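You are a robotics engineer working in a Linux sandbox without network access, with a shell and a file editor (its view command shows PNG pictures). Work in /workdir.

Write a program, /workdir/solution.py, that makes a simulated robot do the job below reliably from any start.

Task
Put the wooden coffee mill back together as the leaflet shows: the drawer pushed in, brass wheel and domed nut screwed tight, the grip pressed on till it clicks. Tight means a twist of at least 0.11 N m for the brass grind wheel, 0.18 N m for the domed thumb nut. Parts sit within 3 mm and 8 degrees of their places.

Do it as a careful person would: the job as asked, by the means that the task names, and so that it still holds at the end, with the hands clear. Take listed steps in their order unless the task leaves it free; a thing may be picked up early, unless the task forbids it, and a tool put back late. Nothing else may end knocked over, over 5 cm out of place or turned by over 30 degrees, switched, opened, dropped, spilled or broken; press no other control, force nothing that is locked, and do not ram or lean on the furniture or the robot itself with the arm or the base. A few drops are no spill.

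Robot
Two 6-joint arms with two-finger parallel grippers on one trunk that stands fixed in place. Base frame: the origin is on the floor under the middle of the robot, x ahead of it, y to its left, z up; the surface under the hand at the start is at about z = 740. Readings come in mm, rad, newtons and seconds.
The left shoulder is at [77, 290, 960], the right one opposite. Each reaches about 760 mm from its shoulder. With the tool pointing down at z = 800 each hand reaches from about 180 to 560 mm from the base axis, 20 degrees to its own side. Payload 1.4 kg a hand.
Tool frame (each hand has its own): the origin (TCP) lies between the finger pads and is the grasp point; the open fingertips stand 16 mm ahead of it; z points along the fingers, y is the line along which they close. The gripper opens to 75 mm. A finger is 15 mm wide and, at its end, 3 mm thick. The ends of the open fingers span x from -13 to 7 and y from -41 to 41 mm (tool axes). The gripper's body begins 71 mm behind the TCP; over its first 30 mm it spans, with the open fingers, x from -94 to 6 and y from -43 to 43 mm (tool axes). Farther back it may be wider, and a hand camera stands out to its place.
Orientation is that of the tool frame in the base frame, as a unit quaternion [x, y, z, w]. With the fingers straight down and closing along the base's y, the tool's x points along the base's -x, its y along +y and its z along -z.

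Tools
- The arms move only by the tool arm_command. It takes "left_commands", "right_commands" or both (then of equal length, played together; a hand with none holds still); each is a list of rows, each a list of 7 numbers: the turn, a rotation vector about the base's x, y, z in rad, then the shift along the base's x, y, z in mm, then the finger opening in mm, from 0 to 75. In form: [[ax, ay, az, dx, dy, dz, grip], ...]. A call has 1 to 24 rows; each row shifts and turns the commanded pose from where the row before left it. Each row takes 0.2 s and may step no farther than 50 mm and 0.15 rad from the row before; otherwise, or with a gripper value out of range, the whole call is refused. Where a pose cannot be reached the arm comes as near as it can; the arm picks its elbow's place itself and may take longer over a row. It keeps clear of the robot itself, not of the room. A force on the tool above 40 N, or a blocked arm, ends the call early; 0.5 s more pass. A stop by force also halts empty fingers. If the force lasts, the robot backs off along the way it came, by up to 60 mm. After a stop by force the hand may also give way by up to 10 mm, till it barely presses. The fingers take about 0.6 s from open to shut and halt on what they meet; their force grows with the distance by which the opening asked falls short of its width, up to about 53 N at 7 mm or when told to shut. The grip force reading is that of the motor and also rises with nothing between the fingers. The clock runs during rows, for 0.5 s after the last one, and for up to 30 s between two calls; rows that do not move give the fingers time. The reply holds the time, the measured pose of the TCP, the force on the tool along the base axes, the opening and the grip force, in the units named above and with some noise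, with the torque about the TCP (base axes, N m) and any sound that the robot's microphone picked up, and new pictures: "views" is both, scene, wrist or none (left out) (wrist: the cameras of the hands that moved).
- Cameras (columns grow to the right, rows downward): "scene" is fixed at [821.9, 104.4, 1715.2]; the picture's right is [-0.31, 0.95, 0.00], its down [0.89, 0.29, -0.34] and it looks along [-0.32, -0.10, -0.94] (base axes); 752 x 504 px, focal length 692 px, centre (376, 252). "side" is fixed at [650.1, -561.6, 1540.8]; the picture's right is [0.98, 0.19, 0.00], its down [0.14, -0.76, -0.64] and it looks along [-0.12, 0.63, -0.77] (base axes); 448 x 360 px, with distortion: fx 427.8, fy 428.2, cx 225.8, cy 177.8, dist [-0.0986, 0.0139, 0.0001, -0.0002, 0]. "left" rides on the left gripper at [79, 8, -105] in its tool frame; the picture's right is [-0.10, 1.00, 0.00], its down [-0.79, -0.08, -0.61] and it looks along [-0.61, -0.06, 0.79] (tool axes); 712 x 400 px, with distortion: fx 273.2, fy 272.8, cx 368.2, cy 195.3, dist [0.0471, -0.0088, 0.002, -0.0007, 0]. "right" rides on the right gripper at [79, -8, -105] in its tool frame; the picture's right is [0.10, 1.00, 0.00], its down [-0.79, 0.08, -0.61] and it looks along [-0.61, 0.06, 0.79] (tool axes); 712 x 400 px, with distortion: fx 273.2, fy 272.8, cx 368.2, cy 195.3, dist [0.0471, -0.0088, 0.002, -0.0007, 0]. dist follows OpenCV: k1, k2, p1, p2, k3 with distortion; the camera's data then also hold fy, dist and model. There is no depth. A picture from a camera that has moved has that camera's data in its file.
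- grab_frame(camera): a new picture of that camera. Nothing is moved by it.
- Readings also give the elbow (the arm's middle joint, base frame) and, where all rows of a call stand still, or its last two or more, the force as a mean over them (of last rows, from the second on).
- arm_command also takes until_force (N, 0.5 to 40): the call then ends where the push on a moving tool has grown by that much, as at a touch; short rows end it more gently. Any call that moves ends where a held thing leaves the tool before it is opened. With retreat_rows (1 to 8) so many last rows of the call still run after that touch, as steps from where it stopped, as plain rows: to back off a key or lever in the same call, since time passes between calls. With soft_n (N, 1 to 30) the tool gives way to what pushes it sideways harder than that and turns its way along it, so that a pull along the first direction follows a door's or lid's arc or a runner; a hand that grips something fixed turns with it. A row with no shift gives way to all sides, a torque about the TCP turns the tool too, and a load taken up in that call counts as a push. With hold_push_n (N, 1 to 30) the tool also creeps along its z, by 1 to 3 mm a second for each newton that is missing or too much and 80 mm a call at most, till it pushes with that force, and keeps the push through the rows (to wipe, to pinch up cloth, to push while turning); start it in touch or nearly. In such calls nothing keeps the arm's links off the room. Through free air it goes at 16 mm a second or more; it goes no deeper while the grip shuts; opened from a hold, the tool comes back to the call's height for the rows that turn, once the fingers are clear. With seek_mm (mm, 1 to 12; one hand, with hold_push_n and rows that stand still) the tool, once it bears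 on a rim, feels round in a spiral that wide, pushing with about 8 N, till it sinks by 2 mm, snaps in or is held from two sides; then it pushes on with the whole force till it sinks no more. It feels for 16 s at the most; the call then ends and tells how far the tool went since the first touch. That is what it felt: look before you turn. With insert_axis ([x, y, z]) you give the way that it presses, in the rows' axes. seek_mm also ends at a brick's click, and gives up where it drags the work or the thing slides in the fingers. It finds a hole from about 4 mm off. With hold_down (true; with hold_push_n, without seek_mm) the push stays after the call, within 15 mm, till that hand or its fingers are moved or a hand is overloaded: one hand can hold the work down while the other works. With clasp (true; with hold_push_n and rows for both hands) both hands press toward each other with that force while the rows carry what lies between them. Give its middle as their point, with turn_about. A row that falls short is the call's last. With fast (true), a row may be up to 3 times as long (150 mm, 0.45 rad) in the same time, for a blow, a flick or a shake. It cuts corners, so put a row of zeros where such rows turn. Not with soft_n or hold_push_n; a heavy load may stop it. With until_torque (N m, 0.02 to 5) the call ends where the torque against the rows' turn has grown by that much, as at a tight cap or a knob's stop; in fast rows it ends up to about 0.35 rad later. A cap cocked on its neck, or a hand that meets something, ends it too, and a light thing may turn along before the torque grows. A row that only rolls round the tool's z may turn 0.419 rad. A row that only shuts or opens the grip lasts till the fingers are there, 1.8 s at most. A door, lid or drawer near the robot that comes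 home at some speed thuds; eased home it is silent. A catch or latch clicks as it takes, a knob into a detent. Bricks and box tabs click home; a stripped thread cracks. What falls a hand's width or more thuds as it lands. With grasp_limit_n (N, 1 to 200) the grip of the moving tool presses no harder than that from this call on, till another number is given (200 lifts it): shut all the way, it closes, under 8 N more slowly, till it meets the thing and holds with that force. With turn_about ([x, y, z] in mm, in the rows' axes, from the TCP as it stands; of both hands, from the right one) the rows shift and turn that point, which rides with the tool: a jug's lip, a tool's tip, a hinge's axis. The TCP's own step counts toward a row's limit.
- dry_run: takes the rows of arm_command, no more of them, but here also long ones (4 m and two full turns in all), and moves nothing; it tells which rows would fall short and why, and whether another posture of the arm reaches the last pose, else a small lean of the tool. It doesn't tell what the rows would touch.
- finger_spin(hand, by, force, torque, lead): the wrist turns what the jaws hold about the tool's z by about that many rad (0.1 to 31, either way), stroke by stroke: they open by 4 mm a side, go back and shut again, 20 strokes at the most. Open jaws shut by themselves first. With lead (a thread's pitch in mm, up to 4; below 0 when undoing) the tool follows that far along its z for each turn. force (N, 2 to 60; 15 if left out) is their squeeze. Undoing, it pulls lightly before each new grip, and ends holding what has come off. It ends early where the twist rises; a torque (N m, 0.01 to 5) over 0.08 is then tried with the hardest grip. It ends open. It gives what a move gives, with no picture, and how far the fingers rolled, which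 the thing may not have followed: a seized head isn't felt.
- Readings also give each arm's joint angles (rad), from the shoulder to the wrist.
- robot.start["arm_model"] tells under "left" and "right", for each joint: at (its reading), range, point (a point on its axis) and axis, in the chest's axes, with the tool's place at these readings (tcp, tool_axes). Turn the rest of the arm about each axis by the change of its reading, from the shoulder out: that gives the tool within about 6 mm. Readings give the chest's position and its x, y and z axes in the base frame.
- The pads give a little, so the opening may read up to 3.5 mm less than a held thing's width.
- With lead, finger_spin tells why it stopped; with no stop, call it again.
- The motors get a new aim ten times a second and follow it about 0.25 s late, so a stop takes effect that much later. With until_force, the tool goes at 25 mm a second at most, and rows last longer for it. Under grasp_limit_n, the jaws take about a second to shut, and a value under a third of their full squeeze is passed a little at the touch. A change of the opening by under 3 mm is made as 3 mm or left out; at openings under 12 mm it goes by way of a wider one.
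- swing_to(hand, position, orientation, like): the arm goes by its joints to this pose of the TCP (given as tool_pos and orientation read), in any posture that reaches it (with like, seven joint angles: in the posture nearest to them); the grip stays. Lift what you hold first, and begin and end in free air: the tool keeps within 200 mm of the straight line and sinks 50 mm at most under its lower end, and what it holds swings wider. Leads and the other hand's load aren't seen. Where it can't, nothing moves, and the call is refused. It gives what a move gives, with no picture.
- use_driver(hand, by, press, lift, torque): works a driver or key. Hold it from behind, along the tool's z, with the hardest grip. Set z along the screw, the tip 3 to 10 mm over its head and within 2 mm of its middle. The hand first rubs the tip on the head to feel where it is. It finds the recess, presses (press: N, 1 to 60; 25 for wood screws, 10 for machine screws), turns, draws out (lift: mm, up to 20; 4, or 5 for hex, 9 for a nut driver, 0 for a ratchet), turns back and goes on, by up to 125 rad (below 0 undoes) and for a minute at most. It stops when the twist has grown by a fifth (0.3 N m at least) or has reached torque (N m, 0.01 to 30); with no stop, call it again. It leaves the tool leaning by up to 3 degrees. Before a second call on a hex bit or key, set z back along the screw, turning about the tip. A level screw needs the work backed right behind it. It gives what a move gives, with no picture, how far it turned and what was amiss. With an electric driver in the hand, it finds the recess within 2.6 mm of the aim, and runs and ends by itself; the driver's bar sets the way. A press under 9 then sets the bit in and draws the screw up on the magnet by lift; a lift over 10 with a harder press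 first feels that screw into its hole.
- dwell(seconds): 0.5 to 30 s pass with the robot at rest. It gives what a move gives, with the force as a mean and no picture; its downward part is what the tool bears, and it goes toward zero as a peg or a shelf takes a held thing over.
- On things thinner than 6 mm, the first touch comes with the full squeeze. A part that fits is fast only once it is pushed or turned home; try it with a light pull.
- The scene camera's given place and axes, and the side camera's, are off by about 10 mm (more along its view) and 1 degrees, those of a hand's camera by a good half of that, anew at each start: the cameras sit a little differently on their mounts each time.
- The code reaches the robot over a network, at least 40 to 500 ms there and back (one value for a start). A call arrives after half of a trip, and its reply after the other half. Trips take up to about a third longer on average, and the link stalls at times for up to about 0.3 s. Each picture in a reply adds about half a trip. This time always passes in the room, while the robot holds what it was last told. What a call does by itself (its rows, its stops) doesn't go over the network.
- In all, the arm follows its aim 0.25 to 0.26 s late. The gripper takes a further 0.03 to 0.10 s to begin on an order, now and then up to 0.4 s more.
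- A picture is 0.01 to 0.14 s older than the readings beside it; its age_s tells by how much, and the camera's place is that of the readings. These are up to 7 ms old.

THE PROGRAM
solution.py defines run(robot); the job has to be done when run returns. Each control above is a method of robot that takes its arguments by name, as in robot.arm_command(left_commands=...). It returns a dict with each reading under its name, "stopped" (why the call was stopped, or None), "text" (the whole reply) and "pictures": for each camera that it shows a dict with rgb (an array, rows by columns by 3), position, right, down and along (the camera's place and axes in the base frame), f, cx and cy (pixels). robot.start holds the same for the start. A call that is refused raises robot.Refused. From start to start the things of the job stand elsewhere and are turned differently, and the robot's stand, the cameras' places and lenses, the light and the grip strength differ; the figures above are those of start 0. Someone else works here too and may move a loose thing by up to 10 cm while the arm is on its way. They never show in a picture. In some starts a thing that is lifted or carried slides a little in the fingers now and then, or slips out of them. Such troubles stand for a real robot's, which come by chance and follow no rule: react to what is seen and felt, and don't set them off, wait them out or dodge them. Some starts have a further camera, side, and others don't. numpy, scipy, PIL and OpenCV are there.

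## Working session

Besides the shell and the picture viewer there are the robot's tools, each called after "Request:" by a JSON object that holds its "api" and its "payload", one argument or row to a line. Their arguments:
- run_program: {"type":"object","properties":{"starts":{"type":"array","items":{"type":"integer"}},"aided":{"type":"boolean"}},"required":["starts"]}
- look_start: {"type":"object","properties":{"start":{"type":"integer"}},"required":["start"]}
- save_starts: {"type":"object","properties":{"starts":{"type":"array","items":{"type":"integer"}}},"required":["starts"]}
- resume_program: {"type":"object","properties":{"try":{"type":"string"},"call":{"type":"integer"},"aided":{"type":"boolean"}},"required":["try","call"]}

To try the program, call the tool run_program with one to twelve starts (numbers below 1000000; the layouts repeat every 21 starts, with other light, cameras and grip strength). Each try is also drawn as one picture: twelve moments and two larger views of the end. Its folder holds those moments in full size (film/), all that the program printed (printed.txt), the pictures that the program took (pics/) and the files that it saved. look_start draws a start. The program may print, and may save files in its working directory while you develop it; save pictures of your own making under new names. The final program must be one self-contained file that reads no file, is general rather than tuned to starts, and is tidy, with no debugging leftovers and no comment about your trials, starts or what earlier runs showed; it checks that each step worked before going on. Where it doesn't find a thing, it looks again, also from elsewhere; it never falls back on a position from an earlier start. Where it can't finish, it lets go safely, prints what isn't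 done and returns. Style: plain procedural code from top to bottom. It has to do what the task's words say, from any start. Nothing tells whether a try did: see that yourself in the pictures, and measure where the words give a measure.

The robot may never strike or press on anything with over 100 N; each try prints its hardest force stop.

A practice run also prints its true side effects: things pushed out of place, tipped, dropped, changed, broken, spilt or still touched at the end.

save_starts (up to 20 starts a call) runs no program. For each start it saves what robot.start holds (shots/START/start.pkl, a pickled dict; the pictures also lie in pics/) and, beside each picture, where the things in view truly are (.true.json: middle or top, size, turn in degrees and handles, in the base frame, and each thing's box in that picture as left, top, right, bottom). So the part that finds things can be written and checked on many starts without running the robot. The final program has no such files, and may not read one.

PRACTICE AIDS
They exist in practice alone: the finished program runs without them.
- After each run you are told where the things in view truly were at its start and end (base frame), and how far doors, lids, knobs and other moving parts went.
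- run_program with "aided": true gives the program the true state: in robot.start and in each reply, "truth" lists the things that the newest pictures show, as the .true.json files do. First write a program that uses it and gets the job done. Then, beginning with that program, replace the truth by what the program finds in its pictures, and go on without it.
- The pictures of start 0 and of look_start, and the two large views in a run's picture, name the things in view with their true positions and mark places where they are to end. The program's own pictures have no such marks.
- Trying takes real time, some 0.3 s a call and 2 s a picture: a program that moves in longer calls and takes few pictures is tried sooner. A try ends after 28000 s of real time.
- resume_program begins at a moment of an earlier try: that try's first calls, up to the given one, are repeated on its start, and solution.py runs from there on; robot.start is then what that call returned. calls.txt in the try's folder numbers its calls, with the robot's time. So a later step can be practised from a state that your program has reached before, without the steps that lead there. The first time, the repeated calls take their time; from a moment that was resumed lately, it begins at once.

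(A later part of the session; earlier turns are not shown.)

```bash
cd /workdir/dev; ls; cat mk.sh; wc -l p/*.py h.py; cat p/0_head.py p/1_kin.py
```

```text
cal4.pkl
core.py
e5.py
e6.py
e7.py
fake.py
geo5.py
h.py
kin0.py
lay.py
lay2.py
lay3.py
lay4.py
mk.sh
old
p
plot.py
t2.py
t4.py
t5.py
t6.py
t7.py
t8.py
tile.py
#!/bin/bash
cd /workdir/dev; cat "$@" > ../solution.py; python3 -m py_compile ../solution.py && echo built
   42 p/0_head.py
  155 p/1_kin.py
  114 p/2_mesh.py
  216 p/3_vision.py
  126 p/4_calib.py
  211 p/5_motion.py
   89 p/6_survey.py
   55 h.py
 1008 total
"""Puts the wooden coffee mill together with two arms."""
import cv2
import numpy as np
from scipy import linalg, ndimage, sparse
from scipy.sparse.csgraph import connected_components
from scipy.spatial.distance import cdist
from scipy.spatial.transform import Rotation

# Lengths are in mm, angles in rad, forces in N.
UP = np.array([0.0, 0.0, 1.0])
DEGREE = np.pi / 180
TABLE = 740.0
SIDE = {"left": 1.0, "right": -1.0}
OTHER = {"left": "right", "right": "left"}

ARM_ROOT = np.array([60.0, 300.0, 960.0])
UPPER_ARM, FOREARM, TOOL_AHEAD, TOOL_ASIDE = 264.0, np.hypot(245, 60), 166.3, 44.0
JOINT_LOW = np.array([-1.2, -1.5, 0.48, -1.45, -1.45, -1.98])
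JOINT_HIGH = np.array([1.2, 2.0, 3.0, 1.45, 1.45, 1.98])
STIFFNESS = np.array([80.0, 80.0, 80.0, 10.0, 10.0, 10.0])  # N m per rad
FRICTION = np.array([0.15, 0.25, 0.3, 0.22, 0.25, 0.22]) * DEGREE

# What an arm's readings leave out: where each kind of error lies in the vector, its usual value and its spread.
OFFSET, SAG, PLAY, MOUNT, BASE = (slice(k, k + 6) for k in range(0, 30, 6))
USUAL_ERRORS = np.r_[np.zeros(6), np.array([0, 0.045, 0.035, 0.32, 0.37, 0]) * DEGREE,
                     -0.37, -0.04, -0.04, -0.03, -0.12, -0.14, np.zeros(6), 0, 0, 0, 0, -0.9 * DEGREE, 0]
ERROR_SPREAD = np.r_[np.array([1, 1, 1, 4, 2.5, 3]) * DEGREE, np.array([1e-3, 0.012, 0.02, 0.06, 0.1, 1e-3]) * DEGREE,
                     0.1, 0.03, 0.03, 0.03, 0.03, 0.05, 7, 4, 7, np.full(3, 0.4 * DEGREE),
                     12, 4, 6, np.array([0.2, 0.2, 0.01]) * DEGREE]
EDGE_NOISE = 0.7
POSE_SLACK = np.r_[0.35, 0.6, 0.35, np.full(3, 0.07 * DEGREE)]

ARM = {}       # per hand: calibration, last command and what it holds
WORLD = {}     # per thing: its pose in the room
LINK = {}      # the robot and its newest readings



class Trouble(Exception):
    """A step of the job that could not be done."""


# ---------------------------------------------------------------- poses

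def pose_of(turn=np.eye(3), shift=(0, 0, 0)):
    """A 4 x 4 pose, or a stack of them."""
    turn, shift = np.asarray(turn, float), np.asarray(shift, float)
    pose = np.zeros(np.broadcast_shapes(turn.shape[:-2], shift.shape[:-1]) + (4, 4))
    pose[..., :3, :3], pose[..., :3, 3], pose[..., 3, 3] = turn, shift, 1
    return pose


def spin(vector):
    return Rotation.from_rotvec(np.reshape(vector, (-1, 3))).as_matrix().reshape(np.shape(vector) + (3,))


def upright(point, yaw=0.0):
    return pose_of(spin(np.multiply.outer(yaw, UP)), point)


def apply(pose, points):
    return np.asarray(points, float) @ pose[:3, :3].T + pose[:3, 3]


def shifted(pose, shift):
    return pose_of(pose[..., :3, :3], pose[..., :3, 3] + shift)


def nudged(pose, step):
    """The pose shifted by step[:3] and turned about its own origin by step[3:], both in room axes."""
    return pose_of(spin(step[..., 3:]) @ pose[..., :3, :3], pose[..., :3, 3] + step[..., :3])


def step_between(start, end):
    turn = Rotation.from_matrix(end[..., :3, :3] @ np.swapaxes(start[..., :3, :3], -1, -2))
    return np.concatenate([end[..., :3, 3] - start[..., :3, 3], turn.as_rotvec()], -1)


def swung(pose, point, angle):
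    """The pose turned about the vertical through a point."""
    return upright(point, angle) @ shifted(pose, -np.asarray(point, float))


def yaw_of(pose):
    return np.arctan2(pose[..., 1, 0] - pose[..., 0, 1], pose[..., 0, 0] + pose[..., 1, 1])


def lean_of(pose):
    return np.arccos(np.clip(pose[..., 2, 2], -1, 1))


def wrapped(angle, period=2 * np.pi):
    return (angle + period / 2) % period - period / 2


def level(angle):
    """The horizontal unit vector of a heading."""
    return np.stack([np.cos(angle), np.sin(angle), np.zeros_like(angle)], -1)


def tool_pose(point, heading, pitch):
    """Jaws level, fingers leaning from straight down by the pitch toward the heading."""
    heading, pitch = np.broadcast_arrays(np.asarray(heading, float), np.asarray(pitch, float))
    sine, cosine = np.sin(pitch)[..., None], np.cos(pitch)[..., None]
    ahead = level(heading)
    return pose_of(np.stack([-cosine * ahead - sine * UP, level(heading + np.pi / 2), sine * ahead - cosine * UP], -1), point)


# ---------------------------------------------------------------- the arms

def chain(hand, joints):
    """Tool pose and link points for joints (azimuth, shoulder, elbow, wrist pitch, wrist swing, roll)."""
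    azimuth, shoulder, elbow, wrist, swing, roll = np.moveaxis(np.asarray(joints, float)[..., None], -2, 0)
    out, across = level(azimuth[..., 0]), level(azimuth[..., 0] + np.pi / 2)

    def way(angle):
        return np.sin(angle) * out + np.cos(angle) * UP

    root = ARM_ROOT * [1, SIDE[hand], 1] + 20 * out
    knee = root + UPPER_ARM * way(shoulder)
    bend = knee + 60 * way(shoulder + elbow - np.pi / 2)
    cuff = bend + 245 * way(shoulder + elbow)
    palm = cuff + 74 * way(shoulder + elbow + wrist)
    under = way(shoulder + elbow + wrist + np.pi / 2)
    z = np.cos(swing) * way(shoulder + elbow + wrist) + np.sin(swing) * across
    x = np.cos(roll) * under + np.sin(roll) * np.cross(z, under)
    tool = pose_of(np.stack([x, np.cross(z, x), z], -1), palm + TOOL_AHEAD * z + TOOL_ASIDE * x)
    return tool, (root, knee, bend, cuff, palm, under)


def unchain(hand, tool):
    """The joints that give a tool pose; out of reach, the elbow comes out straight."""
    x, z = tool[..., :3, 0], tool[..., :3, 2]
    palm = tool[..., :3, 3] - TOOL_AHEAD * z - TOOL_ASIDE * x - ARM_ROOT * [1, SIDE[hand], 1]
    azimuth = np.arctan2(palm[..., 1], palm[..., 0])
    out = level(azimuth)
    swing = np.arcsin(np.clip((z * level(azimuth + np.pi / 2)).sum(-1), -1, 1))
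    pitch = np.arctan2((z * out).sum(-1), -z[..., 2])
    reach, rise = (palm * out).sum(-1) - 20 - 74 * np.sin(pitch), palm[..., 2] + 74 * np.cos(pitch)
    fold = np.arccos(np.clip((reach ** 2 + rise ** 2 - UPPER_ARM ** 2 - FOREARM ** 2) / (2 * UPPER_ARM * FOREARM), -1, 1))
    shoulder = np.arctan2(reach, rise) - np.arctan2(FOREARM * np.sin(fold), UPPER_ARM + FOREARM * np.cos(fold))
    elbow = fold + np.arctan2(60, 245)
    under = -np.cos(pitch)[..., None] * out - np.sin(pitch)[..., None] * UP
    roll = np.arctan2((x * np.cross(z, under)).sum(-1), (x * under).sum(-1))
    return np.stack([azimuth, shoulder, elbow, np.pi - pitch - shoulder - elbow, swing, roll], -1)


def gravity_load(hand, joints):
    """The torque of the arm's own weight on each joint, in N m."""
    tool, (root, knee, bend, cuff, palm, _) = chain(hand, joints[..., None, :] + 1e-4 * np.eye(7, 6))
    energy = 9.81e-3 * (0.735 * (root + knee) + 0.49 * (bend + cuff) + 0.235 * (cuff + palm)
                        + 1.1 * palm + 73.5 * tool[..., :3, 2])[..., 2]
    return (energy[..., 6:] - energy[..., :6]) / 1e-4


def joint_error(errors, load, lag):
    """How far the links stand from the motors' readings: offset, sag under their weight, and play."""
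    return errors[..., OFFSET] + errors[..., SAG] * load + errors[..., PLAY] * np.clip(lag, -0.008, 0.008)


def base_of(hand, errors):
    root = ARM_ROOT * [1, SIDE[hand], 1]
    return nudged(upright(root), errors[..., BASE]) @ upright(-root)


def mount_of(hand, errors):
    return nudged(ARM[hand]["mount"], errors[..., MOUNT])


def true_tool(hand, joints, lag):
    """Where the fingers truly are when the motors read these joints and trail their aim by lag."""
    arm = ARM[hand]
    return arm["base"] @ chain(hand, joints + joint_error(arm["errors"], gravity_load(hand, joints), lag))[0] @ arm["fingers"]


def link_joints(hand, tool):
    """The angles of the links that put the fingers at a true pose."""
    return unchain(hand, np.linalg.inv(ARM[hand]["base"]) @ tool @ np.linalg.inv(ARM[hand]["fingers"]))


def motor_joints(hand, links):
    return links - joint_error(ARM[hand]["errors"], gravity_load(hand, links), 0.0)


def range_left(hand, links):
    """How far the joints are from the ends of their range; a stretched arm bends its wrist less far."""
    motors = motor_joints(hand, links)
    return np.minimum(np.minimum(motors - JOINT_LOW, JOINT_HIGH - motors).min(-1), 1.05 + 0.42 * motors[..., 2] - motors[..., 3])


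def jacobian(hand, joints):
    """For each joint, the tool's shift (m) and turn per rad."""
    tools = chain(hand, joints[..., None, :] + 1e-5 * np.eye(7, 6))[0]
    return step_between(tools[..., 6:, :, :].repeat(6, -3).reshape(-1, 4, 4), tools[..., :6, :, :].reshape(-1, 4, 4)).reshape(
        joints.shape + (6,)) * np.repeat([1e2, 1e5], 3)
```

```bash
cd /workdir/dev; cat p/2_mesh.py
```

```text
# ---------------------------------------------------------------- shapes

def tube(rings):
    """Corners and quadrilateral faces of a solid given as a row of closed rings."""
    count, sides = rings.shape[:2]
    faces = [[i * sides + k, i * sides + (k + 1) % sides, (i + 1) * sides + (k + 1) % sides, (i + 1) * sides + k]
             for i in range(count - 1) for k in range(sides)]
    return rings.reshape(-1, 3), np.array(faces)


def lathe(profile, pose=np.eye(4), sides=32):
    """A turned solid from (radius, height) pairs, running from the foot outward and up."""
    circle = level(np.arange(sides) * 2 * np.pi / sides)
    return tube(np.array([apply(pose, radius * circle + height * UP) for radius, height in profile]))


def loft(levels):
    """A solid from rectangles (x from, x to, y from, y to, height), running as for lathe."""
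    return tube(np.array([[[x1, y1, z], [x0, y1, z], [x0, y0, z], [x1, y0, z]] for x0, x1, y0, y1, z in levels], float))


def slab(profile, x=0.0, y=0.0):
    """A closed solid from (half width, half depth, height) triples around (x, y)."""
    profile = [(0, 0, profile[0][2]), *profile, (0, 0, profile[-1][2])]
    return loft([(x - a, x + a, y - b, y + b, z) for a, b, z in profile])


def model(*solids, spacing=1.5, counts=None):
    """Triangles of some solids, and points along their edges with the normals of the two faces there."""
    triangles, edges = [], []
    for corners, faces in solids:
        quad = corners[faces]
        normal = np.cross(quad[:, 2] - quad[:, 0], quad[:, 3] - quad[:, 1])
        normal /= np.linalg.norm(normal, axis=1, keepdims=True) + 1e-12
        triangles += [quad[:, [0, 1, 2]], quad[:, [0, 2, 3]]]
        owner = {(face[k], face[(k + 1) % 4]): i for i, face in enumerate(faces.tolist()) for k in range(4)}
        edges += [[corners[a], corners[b], normal[i], normal[owner[b, a]]]
                  for (a, b), i in owner.items() if a < b and (b, a) in owner]
    edges, triangles = np.array(edges), np.concatenate(triangles)
    bend, length = (edges[:, 2] * edges[:, 3]).sum(1), np.linalg.norm(edges[:, 1] - edges[:, 0], axis=1)
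    if counts is None:
        counts = np.where((bend < 0.9999) & (length > 0.2), np.ceil(length / spacing), 0).astype(int)
    share = np.concatenate([(np.arange(count) + 0.5) / max(count, 1) for count in counts])[:, None]
    edges, bend, length = (np.repeat(values, counts, axis=0) for values in (edges, bend, length))
    area = np.linalg.norm(np.cross(triangles[:, 1] - triangles[:, 0], triangles[:, 2] - triangles[:, 0]), axis=1)
    return {"points": edges[:, 0] + share * (edges[:, 1] - edges[:, 0]), "along": (edges[:, 1] - edges[:, 0]) / length[:, None],
            "normals": edges[:, 2:], "sharp": bend < 0.75, "triangles": triangles[area > 1e-6], "counts": counts}


def ring(bore, radius, low, high, pose=np.eye(4)):
    return lathe([(bore, low), (radius, low), (radius, high), (bore, high), (bore, low)], pose)


def finger(side):
    """A finger in the tool's axes, with its pad on the middle plane."""
    levels = [(0, 0, 0, -66), (-60, 7.4, 23, -66), (-60, 7.4, 23, -54), (-44, 6.7, 17.3, -38), (-33.7, 6.1, 11.4, -23),
              (-26, 5.7, 6.4, -8), (-9.6, 5.8, 2.7, 14.6), (-8, 4.4, 1, 15.5), (0, 0, 0.5, 15.5)]
    return loft([(back, front, *sorted((0.5 * side, thick * side)), z) for back, front, thick, z in levels])


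def box(x, y, low, high, at=(0, 0), rounding=0.0):
    """A solid to keep clear of: its pose, its half sizes and the radius of its upright edges."""
    return upright([*at, (low + high) / 2]), np.array([x, y, (high - low) / 2]), rounding


def post(radius, low, high, at=(0, 0)):
    return box(radius, radius, low, high, at, radius)


MILL, DRAWER, CONE, BURR, SLEEVE, HOPPER = "mill box", "drawer", "cone burr", "ring burr", "sleeve", "hopper"
WHEEL, LOCK, CRANK, NUT, GRIP, LEAFLET = "brass wheel", "lock ring", "crank", "domed nut", "grip", "leaflet"
PIN = np.array([77.5, 0.0, 0.0])

# Each thing's origin is at the middle of its foot; the crank's is under its hub, the drawer's behind its front.
SHAPES = {
    MILL: model(slab([(62.3, 62.3, 2.5), (64, 64, 4.2), (64, 64, 12.3), (62.3, 62.3, 14)]), slab([(52, 52, 14), (52, 52, 79)]),
                slab([(56.6, 56.6, 79), (57.6, 57.6, 80), (57.6, 57.6, 84), (56.6, 56.6, 85)]), ring(26.6, 28.5, 85, 90),
                lathe([(0, 85), (4.7, 85), (4.7, 152.6), (3.7, 153.6), (2.6, 153.6), (2.6, 189), (1.6, 190), (0, 190)], sides=24)),
    DRAWER: model(loft([(0, 0, 0, 0, 0), (-26, 26, 0, 76.5, 0), (-26, 26, 0, 76.5, 32.6), (-22.3, 22.3, 0, 72.8, 32.6),
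                        (-22.3, 22.3, 0, 72.8, 3), (0, 0, 0, 0, 3)]), slab([(27.5, 3.65, 0), (27.5, 3.65, 37.9)], y=-3.65),
                  lathe([(0, 0), (4.5, 0), (4.5, 11), (9.8, 11), (9.8, 22), (0, 22)], pose_of(spin([np.pi / 2, 0, 0]), [0, -7.3, 20.5]))),
    CONE: model(lathe([(5.1, 0), (15.1, 0), (15.1, 3.8), (10.9, 14.4), (8.9, 14.4), (8.9, 26), (5.1, 26), (5.1, 0)])),
    BURR: model(lathe([(16.4, 0), (22, 0), (22, 18.5), (20.7, 19.8), (16.4, 19.8), (16.4, 0)])),
    SLEEVE: model(ring(5.15, 8, 0, 22)),
    HOPPER: model(lathe([(23, 0), (26, 0), (26, 17), (42, 33), (42, 48.8), (39, 48.8), (39, 34), (23, 18), (23, 0)], sides=48),
                  ring(5.4, 10, 41, 48.8), *(slab([(15, 3.8, 44), (15, 3.8, 48.8)], x) for x in (-24, 24))),
    WHEEL: model(ring(5, 15.5, 0, 12.4)),
    LOCK: model(ring(3.2, 11.9, 0, 8.2)),
    CRANK: model(ring(3, 11, 0, 16), slab([(30, 6.6, 0), (30, 6.6, 7.5)], 39),
                 lathe([(0, 0), (9.1, 0), (9.1, 7.4), (2.8, 7.4), (2.8, 20.5), (1.8, 22), (0, 22)], upright(PIN))),
    NUT: model(lathe([(0, 0), (12.8, 0), (12.8, 13.5), (12, 13.5), (9.3, 18.7), (6.2, 20.8), (0, 21.5)])),
    GRIP: model(lathe([(0, 0), (11, 0), (11, 20.6), (14.4, 22.3), (14.6, 28.3), (13.9, 31.5), (7.1, 37), (0, 37.2)])),
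    LEAFLET: model(loft([(0, 0, -93, -93, 2), (-210, 210, -96, -90, 2), (-210, 210, 55, 61, 264), (0, 0, 58, 58, 264)]), spacing=4),
}
FINGERS = {side: model(finger(side)) for side in (1, -1)}

SOLIDS = {
    MILL: [box(64, 64, 0, 14), box(52, 52, 14, 79), box(58, 58, 79, 85), post(28.5, 85, 90), post(4.8, 85, 154), post(2.8, 154, 190)],
    DRAWER: [box(28, 3.7, 0, 38, (0, -3.7)), box(10, 11, 10, 31, (0, -18)), box(26, 38, 0, 3, (0, 38)), box(26, 2, 0, 33, (0, 74.5)),
             box(2, 38, 0, 33, (-24, 38)), box(2, 38, 0, 33, (24, 38))],
    CONE: [post(15, 0, 8), post(13, 8, 15), post(9, 15, 26)], BURR: [post(22, 0, 20)], SLEEVE: [post(8, 0, 22)],
    HOPPER: [post(26, 0, 20), post(42, 25, 49)], WHEEL: [post(16, 0, 12)], LOCK: [post(12, 0, 8)],
    CRANK: [post(11, 0, 16), box(39, 7, 0, 8, (39, 0)), post(9.5, 0, 8, PIN[:2]), post(3, 8, 22, PIN[:2])],
    NUT: [post(13, 0, 21.5)], GRIP: [post(11, 0, 21), post(14.5, 21, 37)],
    LEAFLET: [(pose_of(spin([-30 * DEGREE, 0, 0]), [0, -17.5, 133]), np.array([210, 3, 152]), 0.0), box(210, 96, 0, 6), box(30, 50, 0, 170, (0, 48))],
}
# Places that are not this job's: the robot's own trunk and the neighbouring work places with their leaflets.
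KEEP_OUT = [box(150, 230, 0, 900), box(190, 300, TABLE, TABLE + 22, (570, -625)), box(190, 200, TABLE, TABLE + 45, (570, -715)),
            box(400, 200, TABLE, TABLE + 270, (500, 830)),
            *((upright([261, -620, TABLE], np.pi / 2) @ pose, half + 4, 0.0) for pose, half, _ in SOLIDS[LEAFLET])]
WEIGHT = {DRAWER: 0.4, CONE: 0.5, BURR: 0.9, HOPPER: 0.5, WHEEL: 0.6, CRANK: 0.5, NUT: 0.5}
EXTENT = {name: np.linalg.norm(shape["points"], axis=1).max() for name, shape in SHAPES.items()}
```

```bash
cd /workdir/dev; cat p/3_vision.py p/4_calib.py
```

```text
# ---------------------------------------------------------------- seeing

def to_pixels(view, points):
    """Pixel places of points given in the camera's axes."""
    depth = np.maximum(points[..., 2], 1.0)
    x, y = np.clip(points[..., 0] / depth, -2, 2), np.clip(points[..., 1] / depth, -1.3, 1.3)
    (k1, k2, p1, p2, k3), lens = view["dist"], view["lens"]
    r = x * x + y * y
    gain = 1 + r * (k1 + r * (k2 + r * k3))
    return np.stack([lens[0, 0] * (x * gain + 2 * p1 * x * y + p2 * (r + 2 * x * x)) + lens[0, 2],
                     lens[1, 1] * (y * gain + p1 * (r + 2 * y * y) + 2 * p2 * x * y) + lens[1, 2]], -1)


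def to_rays(view, pixels):
    """Directions, in the camera's axes, in which these pixels look."""
    flat = cv2.undistortPointsIter(np.asarray(pixels, float)[:, None], view["lens"], view["dist"], None, None, (3, 20, 1e-9))
    return np.c_[flat[:, 0], np.ones(len(flat))]


def pick(image, pixels):
    """The values of the nearest pixels."""
    column, row = np.moveaxis(np.rint(pixels).astype(int), -1, 0)
    return image[np.clip(row, 0, image.shape[0] - 1), np.clip(column, 0, image.shape[1] - 1)]


def hidden(points, triangles):
    """Which points lie behind one of the triangles; all in the camera's axes."""
    a, b, c = triangles[:, 0], triangles[:, 1], triangles[:, 2]
    volume = (a * np.cross(b, c)).sum(1)
    a, b, c, volume = (values[volume < -1e-3] for values in (a, b, c, volume))
    u, v, w = ((np.cross(p, q) / volume[:, None]) @ points.T for p, q in ((b, c), (c, a), (a, b)))
    return ((u >= 0) & (v >= 0) & (w >= 0) & (u + v + w > 1 + 0.7 / np.linalg.norm(points, axis=1))).any(0)


def outline(view, shape, place, screens=(), cell=3.0):
    """Indices of the edge points of a shape that the camera sees; place takes the shape to the camera's axes."""
    eye = -place[:3, 3] @ place[:3, :3]
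    facing = np.einsum("nkj,nj->nk", shape["normals"], eye - shape["points"]) > 0
    index = np.r_[np.where(facing[:, 0] != facing[:, 1])[0], np.where(shape["sharp"] & facing.all(1))[0]]
    points = apply(place, shape["points"][index])
    pixels = to_pixels(view, points)
    keep = np.where((points[:, 2] > 25) & pick(view["free"], pixels).astype(bool))[0]
    keep = keep[np.unique((pixels[keep] // cell) @ [1, 4096], return_index=True)[1]]
    for triangles in (apply(place, shape["triangles"]), *screens):
        keep = keep[~hidden(points[keep], triangles)]
    return index[keep]


def edge_frame(view, points, along):
    """Pixel places and unit normals, in the picture, of edge points given in the camera's axes."""
    pixels = to_pixels(view, points)
    run = to_pixels(view, points + 0.1 * along) - pixels
    run /= np.linalg.norm(run, axis=-1, keepdims=True) + 1e-9
    return pixels, np.stack([-run[..., 1], run[..., 0]], -1)


def find_edges(view, pixels, normals, reach):
    """Distance along each normal to the likeliest edge in the picture, and how clear that edge is (0 to 1)."""
    steps = np.arange(-np.ceil(reach) - 1.5, np.ceil(reach) + 1.6, 0.5)
    runs = np.array([-1.2, 0, 1.2])[:, None] * (normals[:, ::-1] * [1, -1])[:, None]
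    grid = (pixels[:, None] + steps[:, None] * normals[:, None])[:, :, None] + runs[:, None]
    samples = cv2.remap(view["image"], grid.reshape(len(pixels), -1, 2).astype(np.float32), None, cv2.INTER_LINEAR,
                        borderMode=cv2.BORDER_REPLICATE)
    profile = samples.reshape(len(pixels), len(steps), 3, 3).mean(2)
    slope = np.linalg.norm(profile[:, 2:] - profile[:, :-2], axis=-1)
    before, here, after = slope[:, :-2], slope[:, 1:-1], slope[:, 2:]
    clear = ((here >= after) & (here > before)) * here ** 2 / (here ** 2 + 9.0 ** 2)
    row, best = np.arange(len(pixels)), (clear * here ** 0.25 * np.exp(-(steps[2:-2] / reach) ** 2)).argmax(1)
    between = np.clip((after - before) / (2 * here - before - after + 1e-6), -1, 1)[row, best]
    return steps[best + 2] + 0.25 * between, clear[row, best]


def edge_rows(view, shape, pose, index, reach):
    """For edge points of a shape: where they are in the room, the picture's offset there, its rate per mm and its weight."""
    place = np.linalg.inv(view["pose"]) @ pose
    points = apply(place, shape["points"][index])
    pixels, normals = edge_frame(view, points, shape["along"][index] @ place[:3, :3].T)
    offset, clear = find_edges(view, pixels, normals, reach)
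    rate = ((to_pixels(view, points[:, None] + 0.01 * view["pose"][:3, :3]) - pixels[:, None]) * normals[:, None]).sum(-1) / 0.01
    return apply(pose, shape["points"][index]), offset, rate, clear / (1 + (offset / (0.4 * reach)) ** 2)


def camera_pose(picture):
    left, _, right = np.linalg.svd(np.column_stack([picture["right"], picture["down"], picture["along"]]))
    return pose_of(left @ right, picture["position"])


def finger_poses(tool, gap):
    return {side: tool @ upright([0, side * gap / 2, 0]) for side in FINGERS}


def blot(mask, view, points, margin):
    """Blanks the part of a picture mask that these room points span."""
    local = apply(np.linalg.inv(view["pose"]), points)
    hull = cv2.convexHull(np.rint(to_pixels(view, local[local[:, 2] > 5])).astype(np.int32))
    if hull is not None:
        cv2.fillConvexPoly(mask, hull, 0)
        cv2.polylines(mask, [hull], True, 0, 2 * margin)


def view_of(camera, picture):
    """A picture with what the arms read when it was taken."""
    rgb = np.ascontiguousarray(picture["rgb"][..., :3])
    view = {"camera": camera, "rgb": rgb, "image": cv2.GaussianBlur(rgb.astype(np.float32), (0, 0), 0.6),
            "lens": np.array([[picture["f"], 0, picture["cx"] - 0.5], [0, picture.get("fy", picture["f"]), picture["cy"] - 0.5], [0, 0, 1]]),
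            "dist": np.array(picture.get("dist", np.zeros(5)), float), "arms": {hand: (*posture(hand), gap_of(hand)) for hand in SIDE}}
    if camera not in SIDE:
        return placed_view(view, LINK.get(camera, camera_pose(picture)))
    view["joints"], view["lag"], view["gap"] = view["arms"][camera]
    return placed_view(view, true_tool(camera, view["joints"], view["lag"]) @ eye_of(camera))


def placed_view(view, pose):
    """A view with its camera at this pose, and with the robot's own body masked out."""
    view = {**view, "pose": pose, "free": np.pad(np.ones(np.subtract(view["rgb"].shape[:2], 8), np.uint8), 4), "fingers": {}}
    view.pop("slope", None)
    for hand, (joints, lag, gap) in view["arms"].items():
        if hand == view["camera"]:
            tool = view["tool"] = pose @ np.linalg.inv(eye_of(hand))
            blot(view["free"], view, apply(tool, slab([(52, 62, -92), (52, 62, -60)], -42)[0]), 5)
        else:
            tool = true_tool(hand, joints, lag)
            centres, radii = arm_balls(hand, link_joints(hand, tool)[None], np.zeros((0, 4)))
            centres = apply(np.linalg.inv(pose), centres[0])
            for centre, pixel, radius in zip(centres, to_pixels(view, centres), radii):
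                if centre[2] > radius:
                    cv2.circle(view["free"], np.rint(pixel).astype(int), int(view["lens"][0, 0] * (radius + 4) / centre[2]), 0, -1)
        view["fingers"][hand] = [apply(place, FINGERS[side]["triangles"]) for side, place in finger_poses(tool, gap).items()]
    return view


def eye_of(hand):
    """The hand camera's pose in the axes of the fingers."""
    return np.linalg.inv(ARM[hand]["fingers"]) @ mount_of(hand, ARM[hand]["errors"])


def look(camera):
    return view_of(camera, LINK["robot"].grab_frame(camera=camera)["pictures"][camera])


def seen_edges(view, name, pose, others, cell=3.0):
    """The outline of a thing, less what the fingers and the other things cover."""
    to_camera = np.linalg.inv(view["pose"])
    sight = pose[:3, 3] - view["pose"][:3, 3]
    screens = [triangles for pair in view["fingers"].values() for triangles in pair]
    for other, other_pose in others.items():
        offset = other_pose[:3, 3] - view["pose"][:3, 3]
        aside = np.linalg.norm(offset - sight * np.clip(offset @ sight / (sight @ sight), 0, 1))
        if other != name and aside < EXTENT[name] + EXTENT[other]:
            screens.append(apply(other_pose, SHAPES[other]["triangles"]))
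    return outline(view, SHAPES[name], to_camera @ pose, [apply(to_camera, triangles) for triangles in screens], cell)


def fit(views, poses, spreads, reaches=(3, 2, 1.5, 1.2, 1), slack=POSE_SLACK):
    """Moves things, and the cameras within their slack, till the things' outlines lie on the pictures' edges.

    Returns the new poses and, for each thing, the share of its outline that lies on an edge and that outline's length.
    """
    names, views = list(poses), [dict(view) for view in views]
    first = np.array([*poses.values(), *(view["pose"] for view in views)])
    trust = 1 / np.r_[np.concatenate([spreads[name] for name in names]), np.tile(slack, len(views))] ** 2
    now, edges = first, {}
    for turn, reach in enumerate(reaches):
        system, pull = np.diag(trust), -trust * step_between(first, now).ravel()
        placed = {**WORLD, **dict(zip(names, now))}
        on_edge, total = np.zeros(len(names)), np.zeros(len(names))
        for k, view in enumerate(views, len(names)):
            view["pose"] = now[k]
            for i, name in enumerate(names):
                if turn % 2 == 0:
                    edges[k, i] = seen_edges(view, name, now[i], placed)
                if len(edges[k, i]) < 4:
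                    continue
                points, offset, rate, weight = edge_rows(view, SHAPES[name], now[i], edges[k, i], reach)
                rows = np.c_[rate, np.cross(points - now[i, :3, 3], rate), -rate, -np.cross(points - now[k, :3, 3], rate)]
                where = np.r_[6 * i:6 * i + 6, 6 * k:6 * k + 6]
                system[np.ix_(where, where)] += rows.T @ (rows * weight[:, None]) / EDGE_NOISE ** 2
                pull[where] += rows.T @ (weight * offset) / EDGE_NOISE ** 2
                on_edge[i] += (weight > 0.12).sum()
                total[i] += len(weight)
        now = nudged(now, np.linalg.solve(system, pull).reshape(-1, 6))
    return dict(zip(names, now)), {name: (on_edge[i] / max(total[i], 1), total[i]) for i, name in enumerate(names)}, now[len(names):]


def edge_score(view, name, pose, shifts, others):
    """For each shift of a thing: how much of its outline runs along edges, and that outline's length."""
    index = seen_edges(view, name, pose, others, 4.0)
    if not len(index):
        return np.zeros(len(shifts)), 0
    if "slope" not in view:
        smooth = cv2.GaussianBlur(view["image"], (0, 0), 0.8)
        across, down = (cv2.Sobel(smooth, -1, *way) / 8 for way in ((1, 0), (0, 1)))
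        terms = np.dstack([(across ** 2 - down ** 2).sum(2), 2 * (across * down).sum(2)])
        view["slope"] = terms * (view["free"] / ((across ** 2 + down ** 2).sum(2) + 16))[..., None]
    to_camera = np.linalg.inv(view["pose"])
    points = apply(to_camera @ pose, SHAPES[name]["points"][index])
    x, y = edge_frame(view, points, SHAPES[name]["along"][index] @ (to_camera @ pose)[:3, :3].T)[1].T
    slope = pick(view["slope"], to_pixels(view, points + (shifts @ to_camera[:3, :3].T)[:, None]))
    return np.maximum(slope[..., 0] * (x * x - y * y) + slope[..., 1] * 2 * x * y, 0).sum(1), len(index)


def grid(span, step, heights=(0,)):
    line = np.arange(-np.ceil(span / step), np.ceil(span / step) + 1) * step
    return np.stack(np.meshgrid(line, line, heights), -1).reshape(-1, 3)


def best_place(views, name, poses, shifts):
    """Of some poses of a thing, each with some shifts, the one whose outline the pictures bear out best."""
    scores = []
    for pose in poses:
        parts = [edge_score(view, name, pose, shifts, WORLD) for view in views]
        scores.append(sum(score for score, _ in parts) / (sum(count for _, count in parts) + 10))
    which, shift = np.unravel_index(np.argmax(scores), np.shape(scores))
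    return shifted(poses[which], shifts[shift]), scores[which][shift]


# ---------------------------------------------------------------- calibration

def picture_features(view):
    """Distinct points of a picture, as directions from the camera, and their descriptors."""
    sift = cv2.SIFT_create(1500, 3, 0.02, 10, 1.6, enable_precise_upscale=True)
    mask = view["free"].copy()
    for triangles in view["fingers"][view["camera"]]:
        blot(mask, view, triangles.reshape(-1, 3), 20)
    keys, words = sift.detectAndCompute(cv2.cvtColor(view["rgb"], cv2.COLOR_RGB2GRAY), mask)
    if words is None:
        return np.zeros((0, 2)), np.zeros((0, 128), np.float32)
    return to_rays(view, np.array([key.pt for key in keys]))[:, :2], np.sqrt(words / words.sum(1, keepdims=True))


def point_tracks(views):
    """Points seen in three pictures or more: each sighting's picture, point and direction."""
    features = [picture_features(view) for view in views]
    first = np.r_[0, np.cumsum([len(rays) for rays, _ in features])]
    pairs = []
    for i, j in zip(*np.tril_indices(len(views), -1)):
        (rays_i, words_i), (rays_j, words_j) = features[i], features[j]
        if min(len(rays_i), len(rays_j)) < 20:
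            continue
        likeness = words_i @ words_j.T
        rows, best = np.arange(len(rays_i)), likeness.argmax(1)
        mutual, top = likeness.argmax(0)[best] == rows, likeness[rows, best]
        likeness[rows, best] = 0
        rows = rows[mutual & (1 - top < 0.56 * (1 - likeness.max(1)))]
        if len(rows) < 15:
            continue
        found, agrees = cv2.findEssentialMat(rays_i[rows], rays_j[best[rows]], np.eye(3), cv2.USAC_MAGSAC, 0.999, 0.003)
        if found is not None and (agrees > 0).sum() >= 14:
            rows = rows[agrees[:, 0] > 0]
            pairs.append([first[i] + rows, first[j] + best[rows]])
    if not pairs:
        raise Trouble("the hand cameras see too little to be calibrated")
    pairs = np.concatenate(pairs, axis=1)
    count, point = connected_components(sparse.coo_matrix((np.ones(pairs.shape[1]), pairs), (first[-1],) * 2), False)
    picture = np.repeat(np.arange(len(views)), np.diff(first))
    sightings = np.bincount(point)
    pictures = np.bincount(np.unique(np.c_[point, picture], axis=0)[:, 0], minlength=count)
    keep = ((sightings >= 3) & (sightings == pictures))[point]
    return picture[keep], np.unique(point[keep], return_inverse=True)[1], np.vstack([rays for rays, _ in features])[keep]


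def summed(index, values, count):
    total = np.zeros((count,) + values.shape[1:])
    np.add.at(total, index, values)
    return total


def modelled_cameras(views, errors):
    """The cameras' poses for the arms' errors, and how they change with these."""
    poses, slopes = [], np.zeros((len(views), 6, 2, errors.shape[1]))
    for k, view in enumerate(views):
        hand, which = view["camera"], list(SIDE).index(view["camera"])
        varied = errors[which] + 1e-5 * np.eye(errors.shape[1] + 1, errors.shape[1])
        links = view["joints"] + joint_error(varied, gravity_load(hand, view["joints"]), view["lag"])
        pose = base_of(hand, varied) @ chain(hand, links)[0] @ mount_of(hand, varied)
        poses.append(pose[-1])
        slopes[k, :, which] = step_between(pose[-1], pose[:-1]).T / 1e-5
    return np.array(poses), slopes.reshape(6 * len(views), -1)


def calibrate(views):
    """Finds both arms' errors by bundle adjustment; returns how many points of each picture agree with them."""
    picture, point, seen = point_tracks(views)
    count, size = point.max() + 1, len(views)
    usual, variance = np.tile(USUAL_ERRORS, 2), np.tile(ERROR_SPREAD, 2) ** 2
    errors = usual.copy()
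    poses = modelled_cameras(views, errors.reshape(2, -1))[0]
    middle = poses[:, :3, 3].mean(0)

    # Points are kept as unit 4-vectors, so that far ones do no harm.
    eyes = (poses[picture, :3, 3] - middle) / 300
    rays = np.einsum("nij,nj->ni", poses[picture, :3, :3], np.c_[seen, np.ones(len(seen))])
    rays /= np.linalg.norm(rays, axis=1, keepdims=True)
    across = np.eye(3) - rays[:, :, None] * rays[:, None]
    meeting = np.linalg.solve(summed(point, across, count) + 1e-9 * np.eye(3), summed(point, across @ eyes[..., None], count))[..., 0]
    eye, ray = (summed(point, v, count) / np.bincount(point)[:, None] for v in (eyes, rays))
    depth = ((meeting - eye) * ray).sum(1, keepdims=True)
    points = np.c_[eye + ray * np.where(depth < 0.3, 7, np.minimum(depth, 10)), np.ones(count)]

    for turn in range(36):
        points /= np.linalg.norm(points, axis=1, keepdims=True)
        tangent = np.swapaxes(np.linalg.svd(points[:, None])[2][:, 1:], 1, 2)
        eyes, axes, nearness = (poses[picture, :3, 3] - middle) / 300, poses[picture, :3, :3], points[point, 3:]
        sight = points[point, :3] - nearness * eyes
        local = np.einsum("nji,nj->ni", axes, sight)
        depth = np.maximum(local[:, 2:], 1e-3)
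        miss = 273 * (local[:, :2] / depth - seen)
        slope = np.concatenate([np.broadcast_to(np.eye(2), (len(seen), 2, 2)), -(local[:, :2] / depth)[..., None]], 2)
        slope = 273 / depth[..., None] * slope @ np.swapaxes(axes, 1, 2)
        by_pose = np.concatenate([-slope * nearness[..., None] / 300, np.cross(slope, sight[:, None])], 2)
        by_point = np.concatenate([slope, -slope @ eyes[..., None]], 2) @ tangent[point]
        distance = np.linalg.norm(miss, axis=1)
        weight = (local[:, 2] > 1e-3) / (1 + (distance / max(0.5, 30 * 0.8 ** turn)) ** 2) ** (1 if turn < 26 else 2) / 0.4 ** 2
        pose_rows, point_rows = (np.swapaxes(v, 1, 2) * weight[:, None, None] for v in (by_pose, by_point))
        point_system = summed(point, point_rows @ by_point, count)
        damping = 1 + 1e-4 * (turn < 28) * np.trace(point_system, axis1=1, axis2=2)
        point_inverse = np.linalg.inv(point_system + np.eye(3) * damping[:, None, None])
        point_pull = summed(point, point_rows @ miss[..., None], count)
        coupling = np.zeros((size, 6, count, 3))
        coupling[picture, :, point] = pose_rows @ by_point
        coupling = coupling.reshape(6 * size, count, 3)
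        reduced = np.einsum("anj,njk->ank", coupling, point_inverse, optimize=True).reshape(6 * size, -1)
        system = linalg.block_diag(*summed(picture, pose_rows @ by_pose, size)) - reduced @ coupling.reshape(6 * size, -1).T
        pull = summed(picture, pose_rows @ miss[..., None], size).ravel() - reduced @ point_pull.ravel()

        # The arm model ties the cameras together; its errors follow from where the cameras come to lie.
        modelled, slopes = modelled_cameras(views, errors.reshape(2, -1))
        tie = np.linalg.inv(slopes * variance @ slopes.T + np.diag(np.tile(POSE_SLACK, size) ** 2))
        stray = step_between(modelled, poses).ravel() + slopes @ (errors - usual)
        step = -np.linalg.solve(system + tie, pull + tie @ stray)
        errors = usual + variance * (slopes.T @ tie @ (stray + step))
        poses = nudged(poses, step.reshape(size, 6))
        move = -point_inverse @ (point_pull + np.tensordot(step, coupling, 1)[..., None])
        points += (tangent @ move)[..., 0] * np.minimum(1, 0.2 / (np.linalg.norm(move, axis=1) + 1e-9))

    for hand, found in zip(SIDE, errors.reshape(2, -1)):
        ARM[hand].update(errors=found, base=base_of(hand, found))
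    for view, pose in zip(views, poses):
        view["pose"] = pose
    return np.bincount(picture[distance < 1], minlength=size)
```

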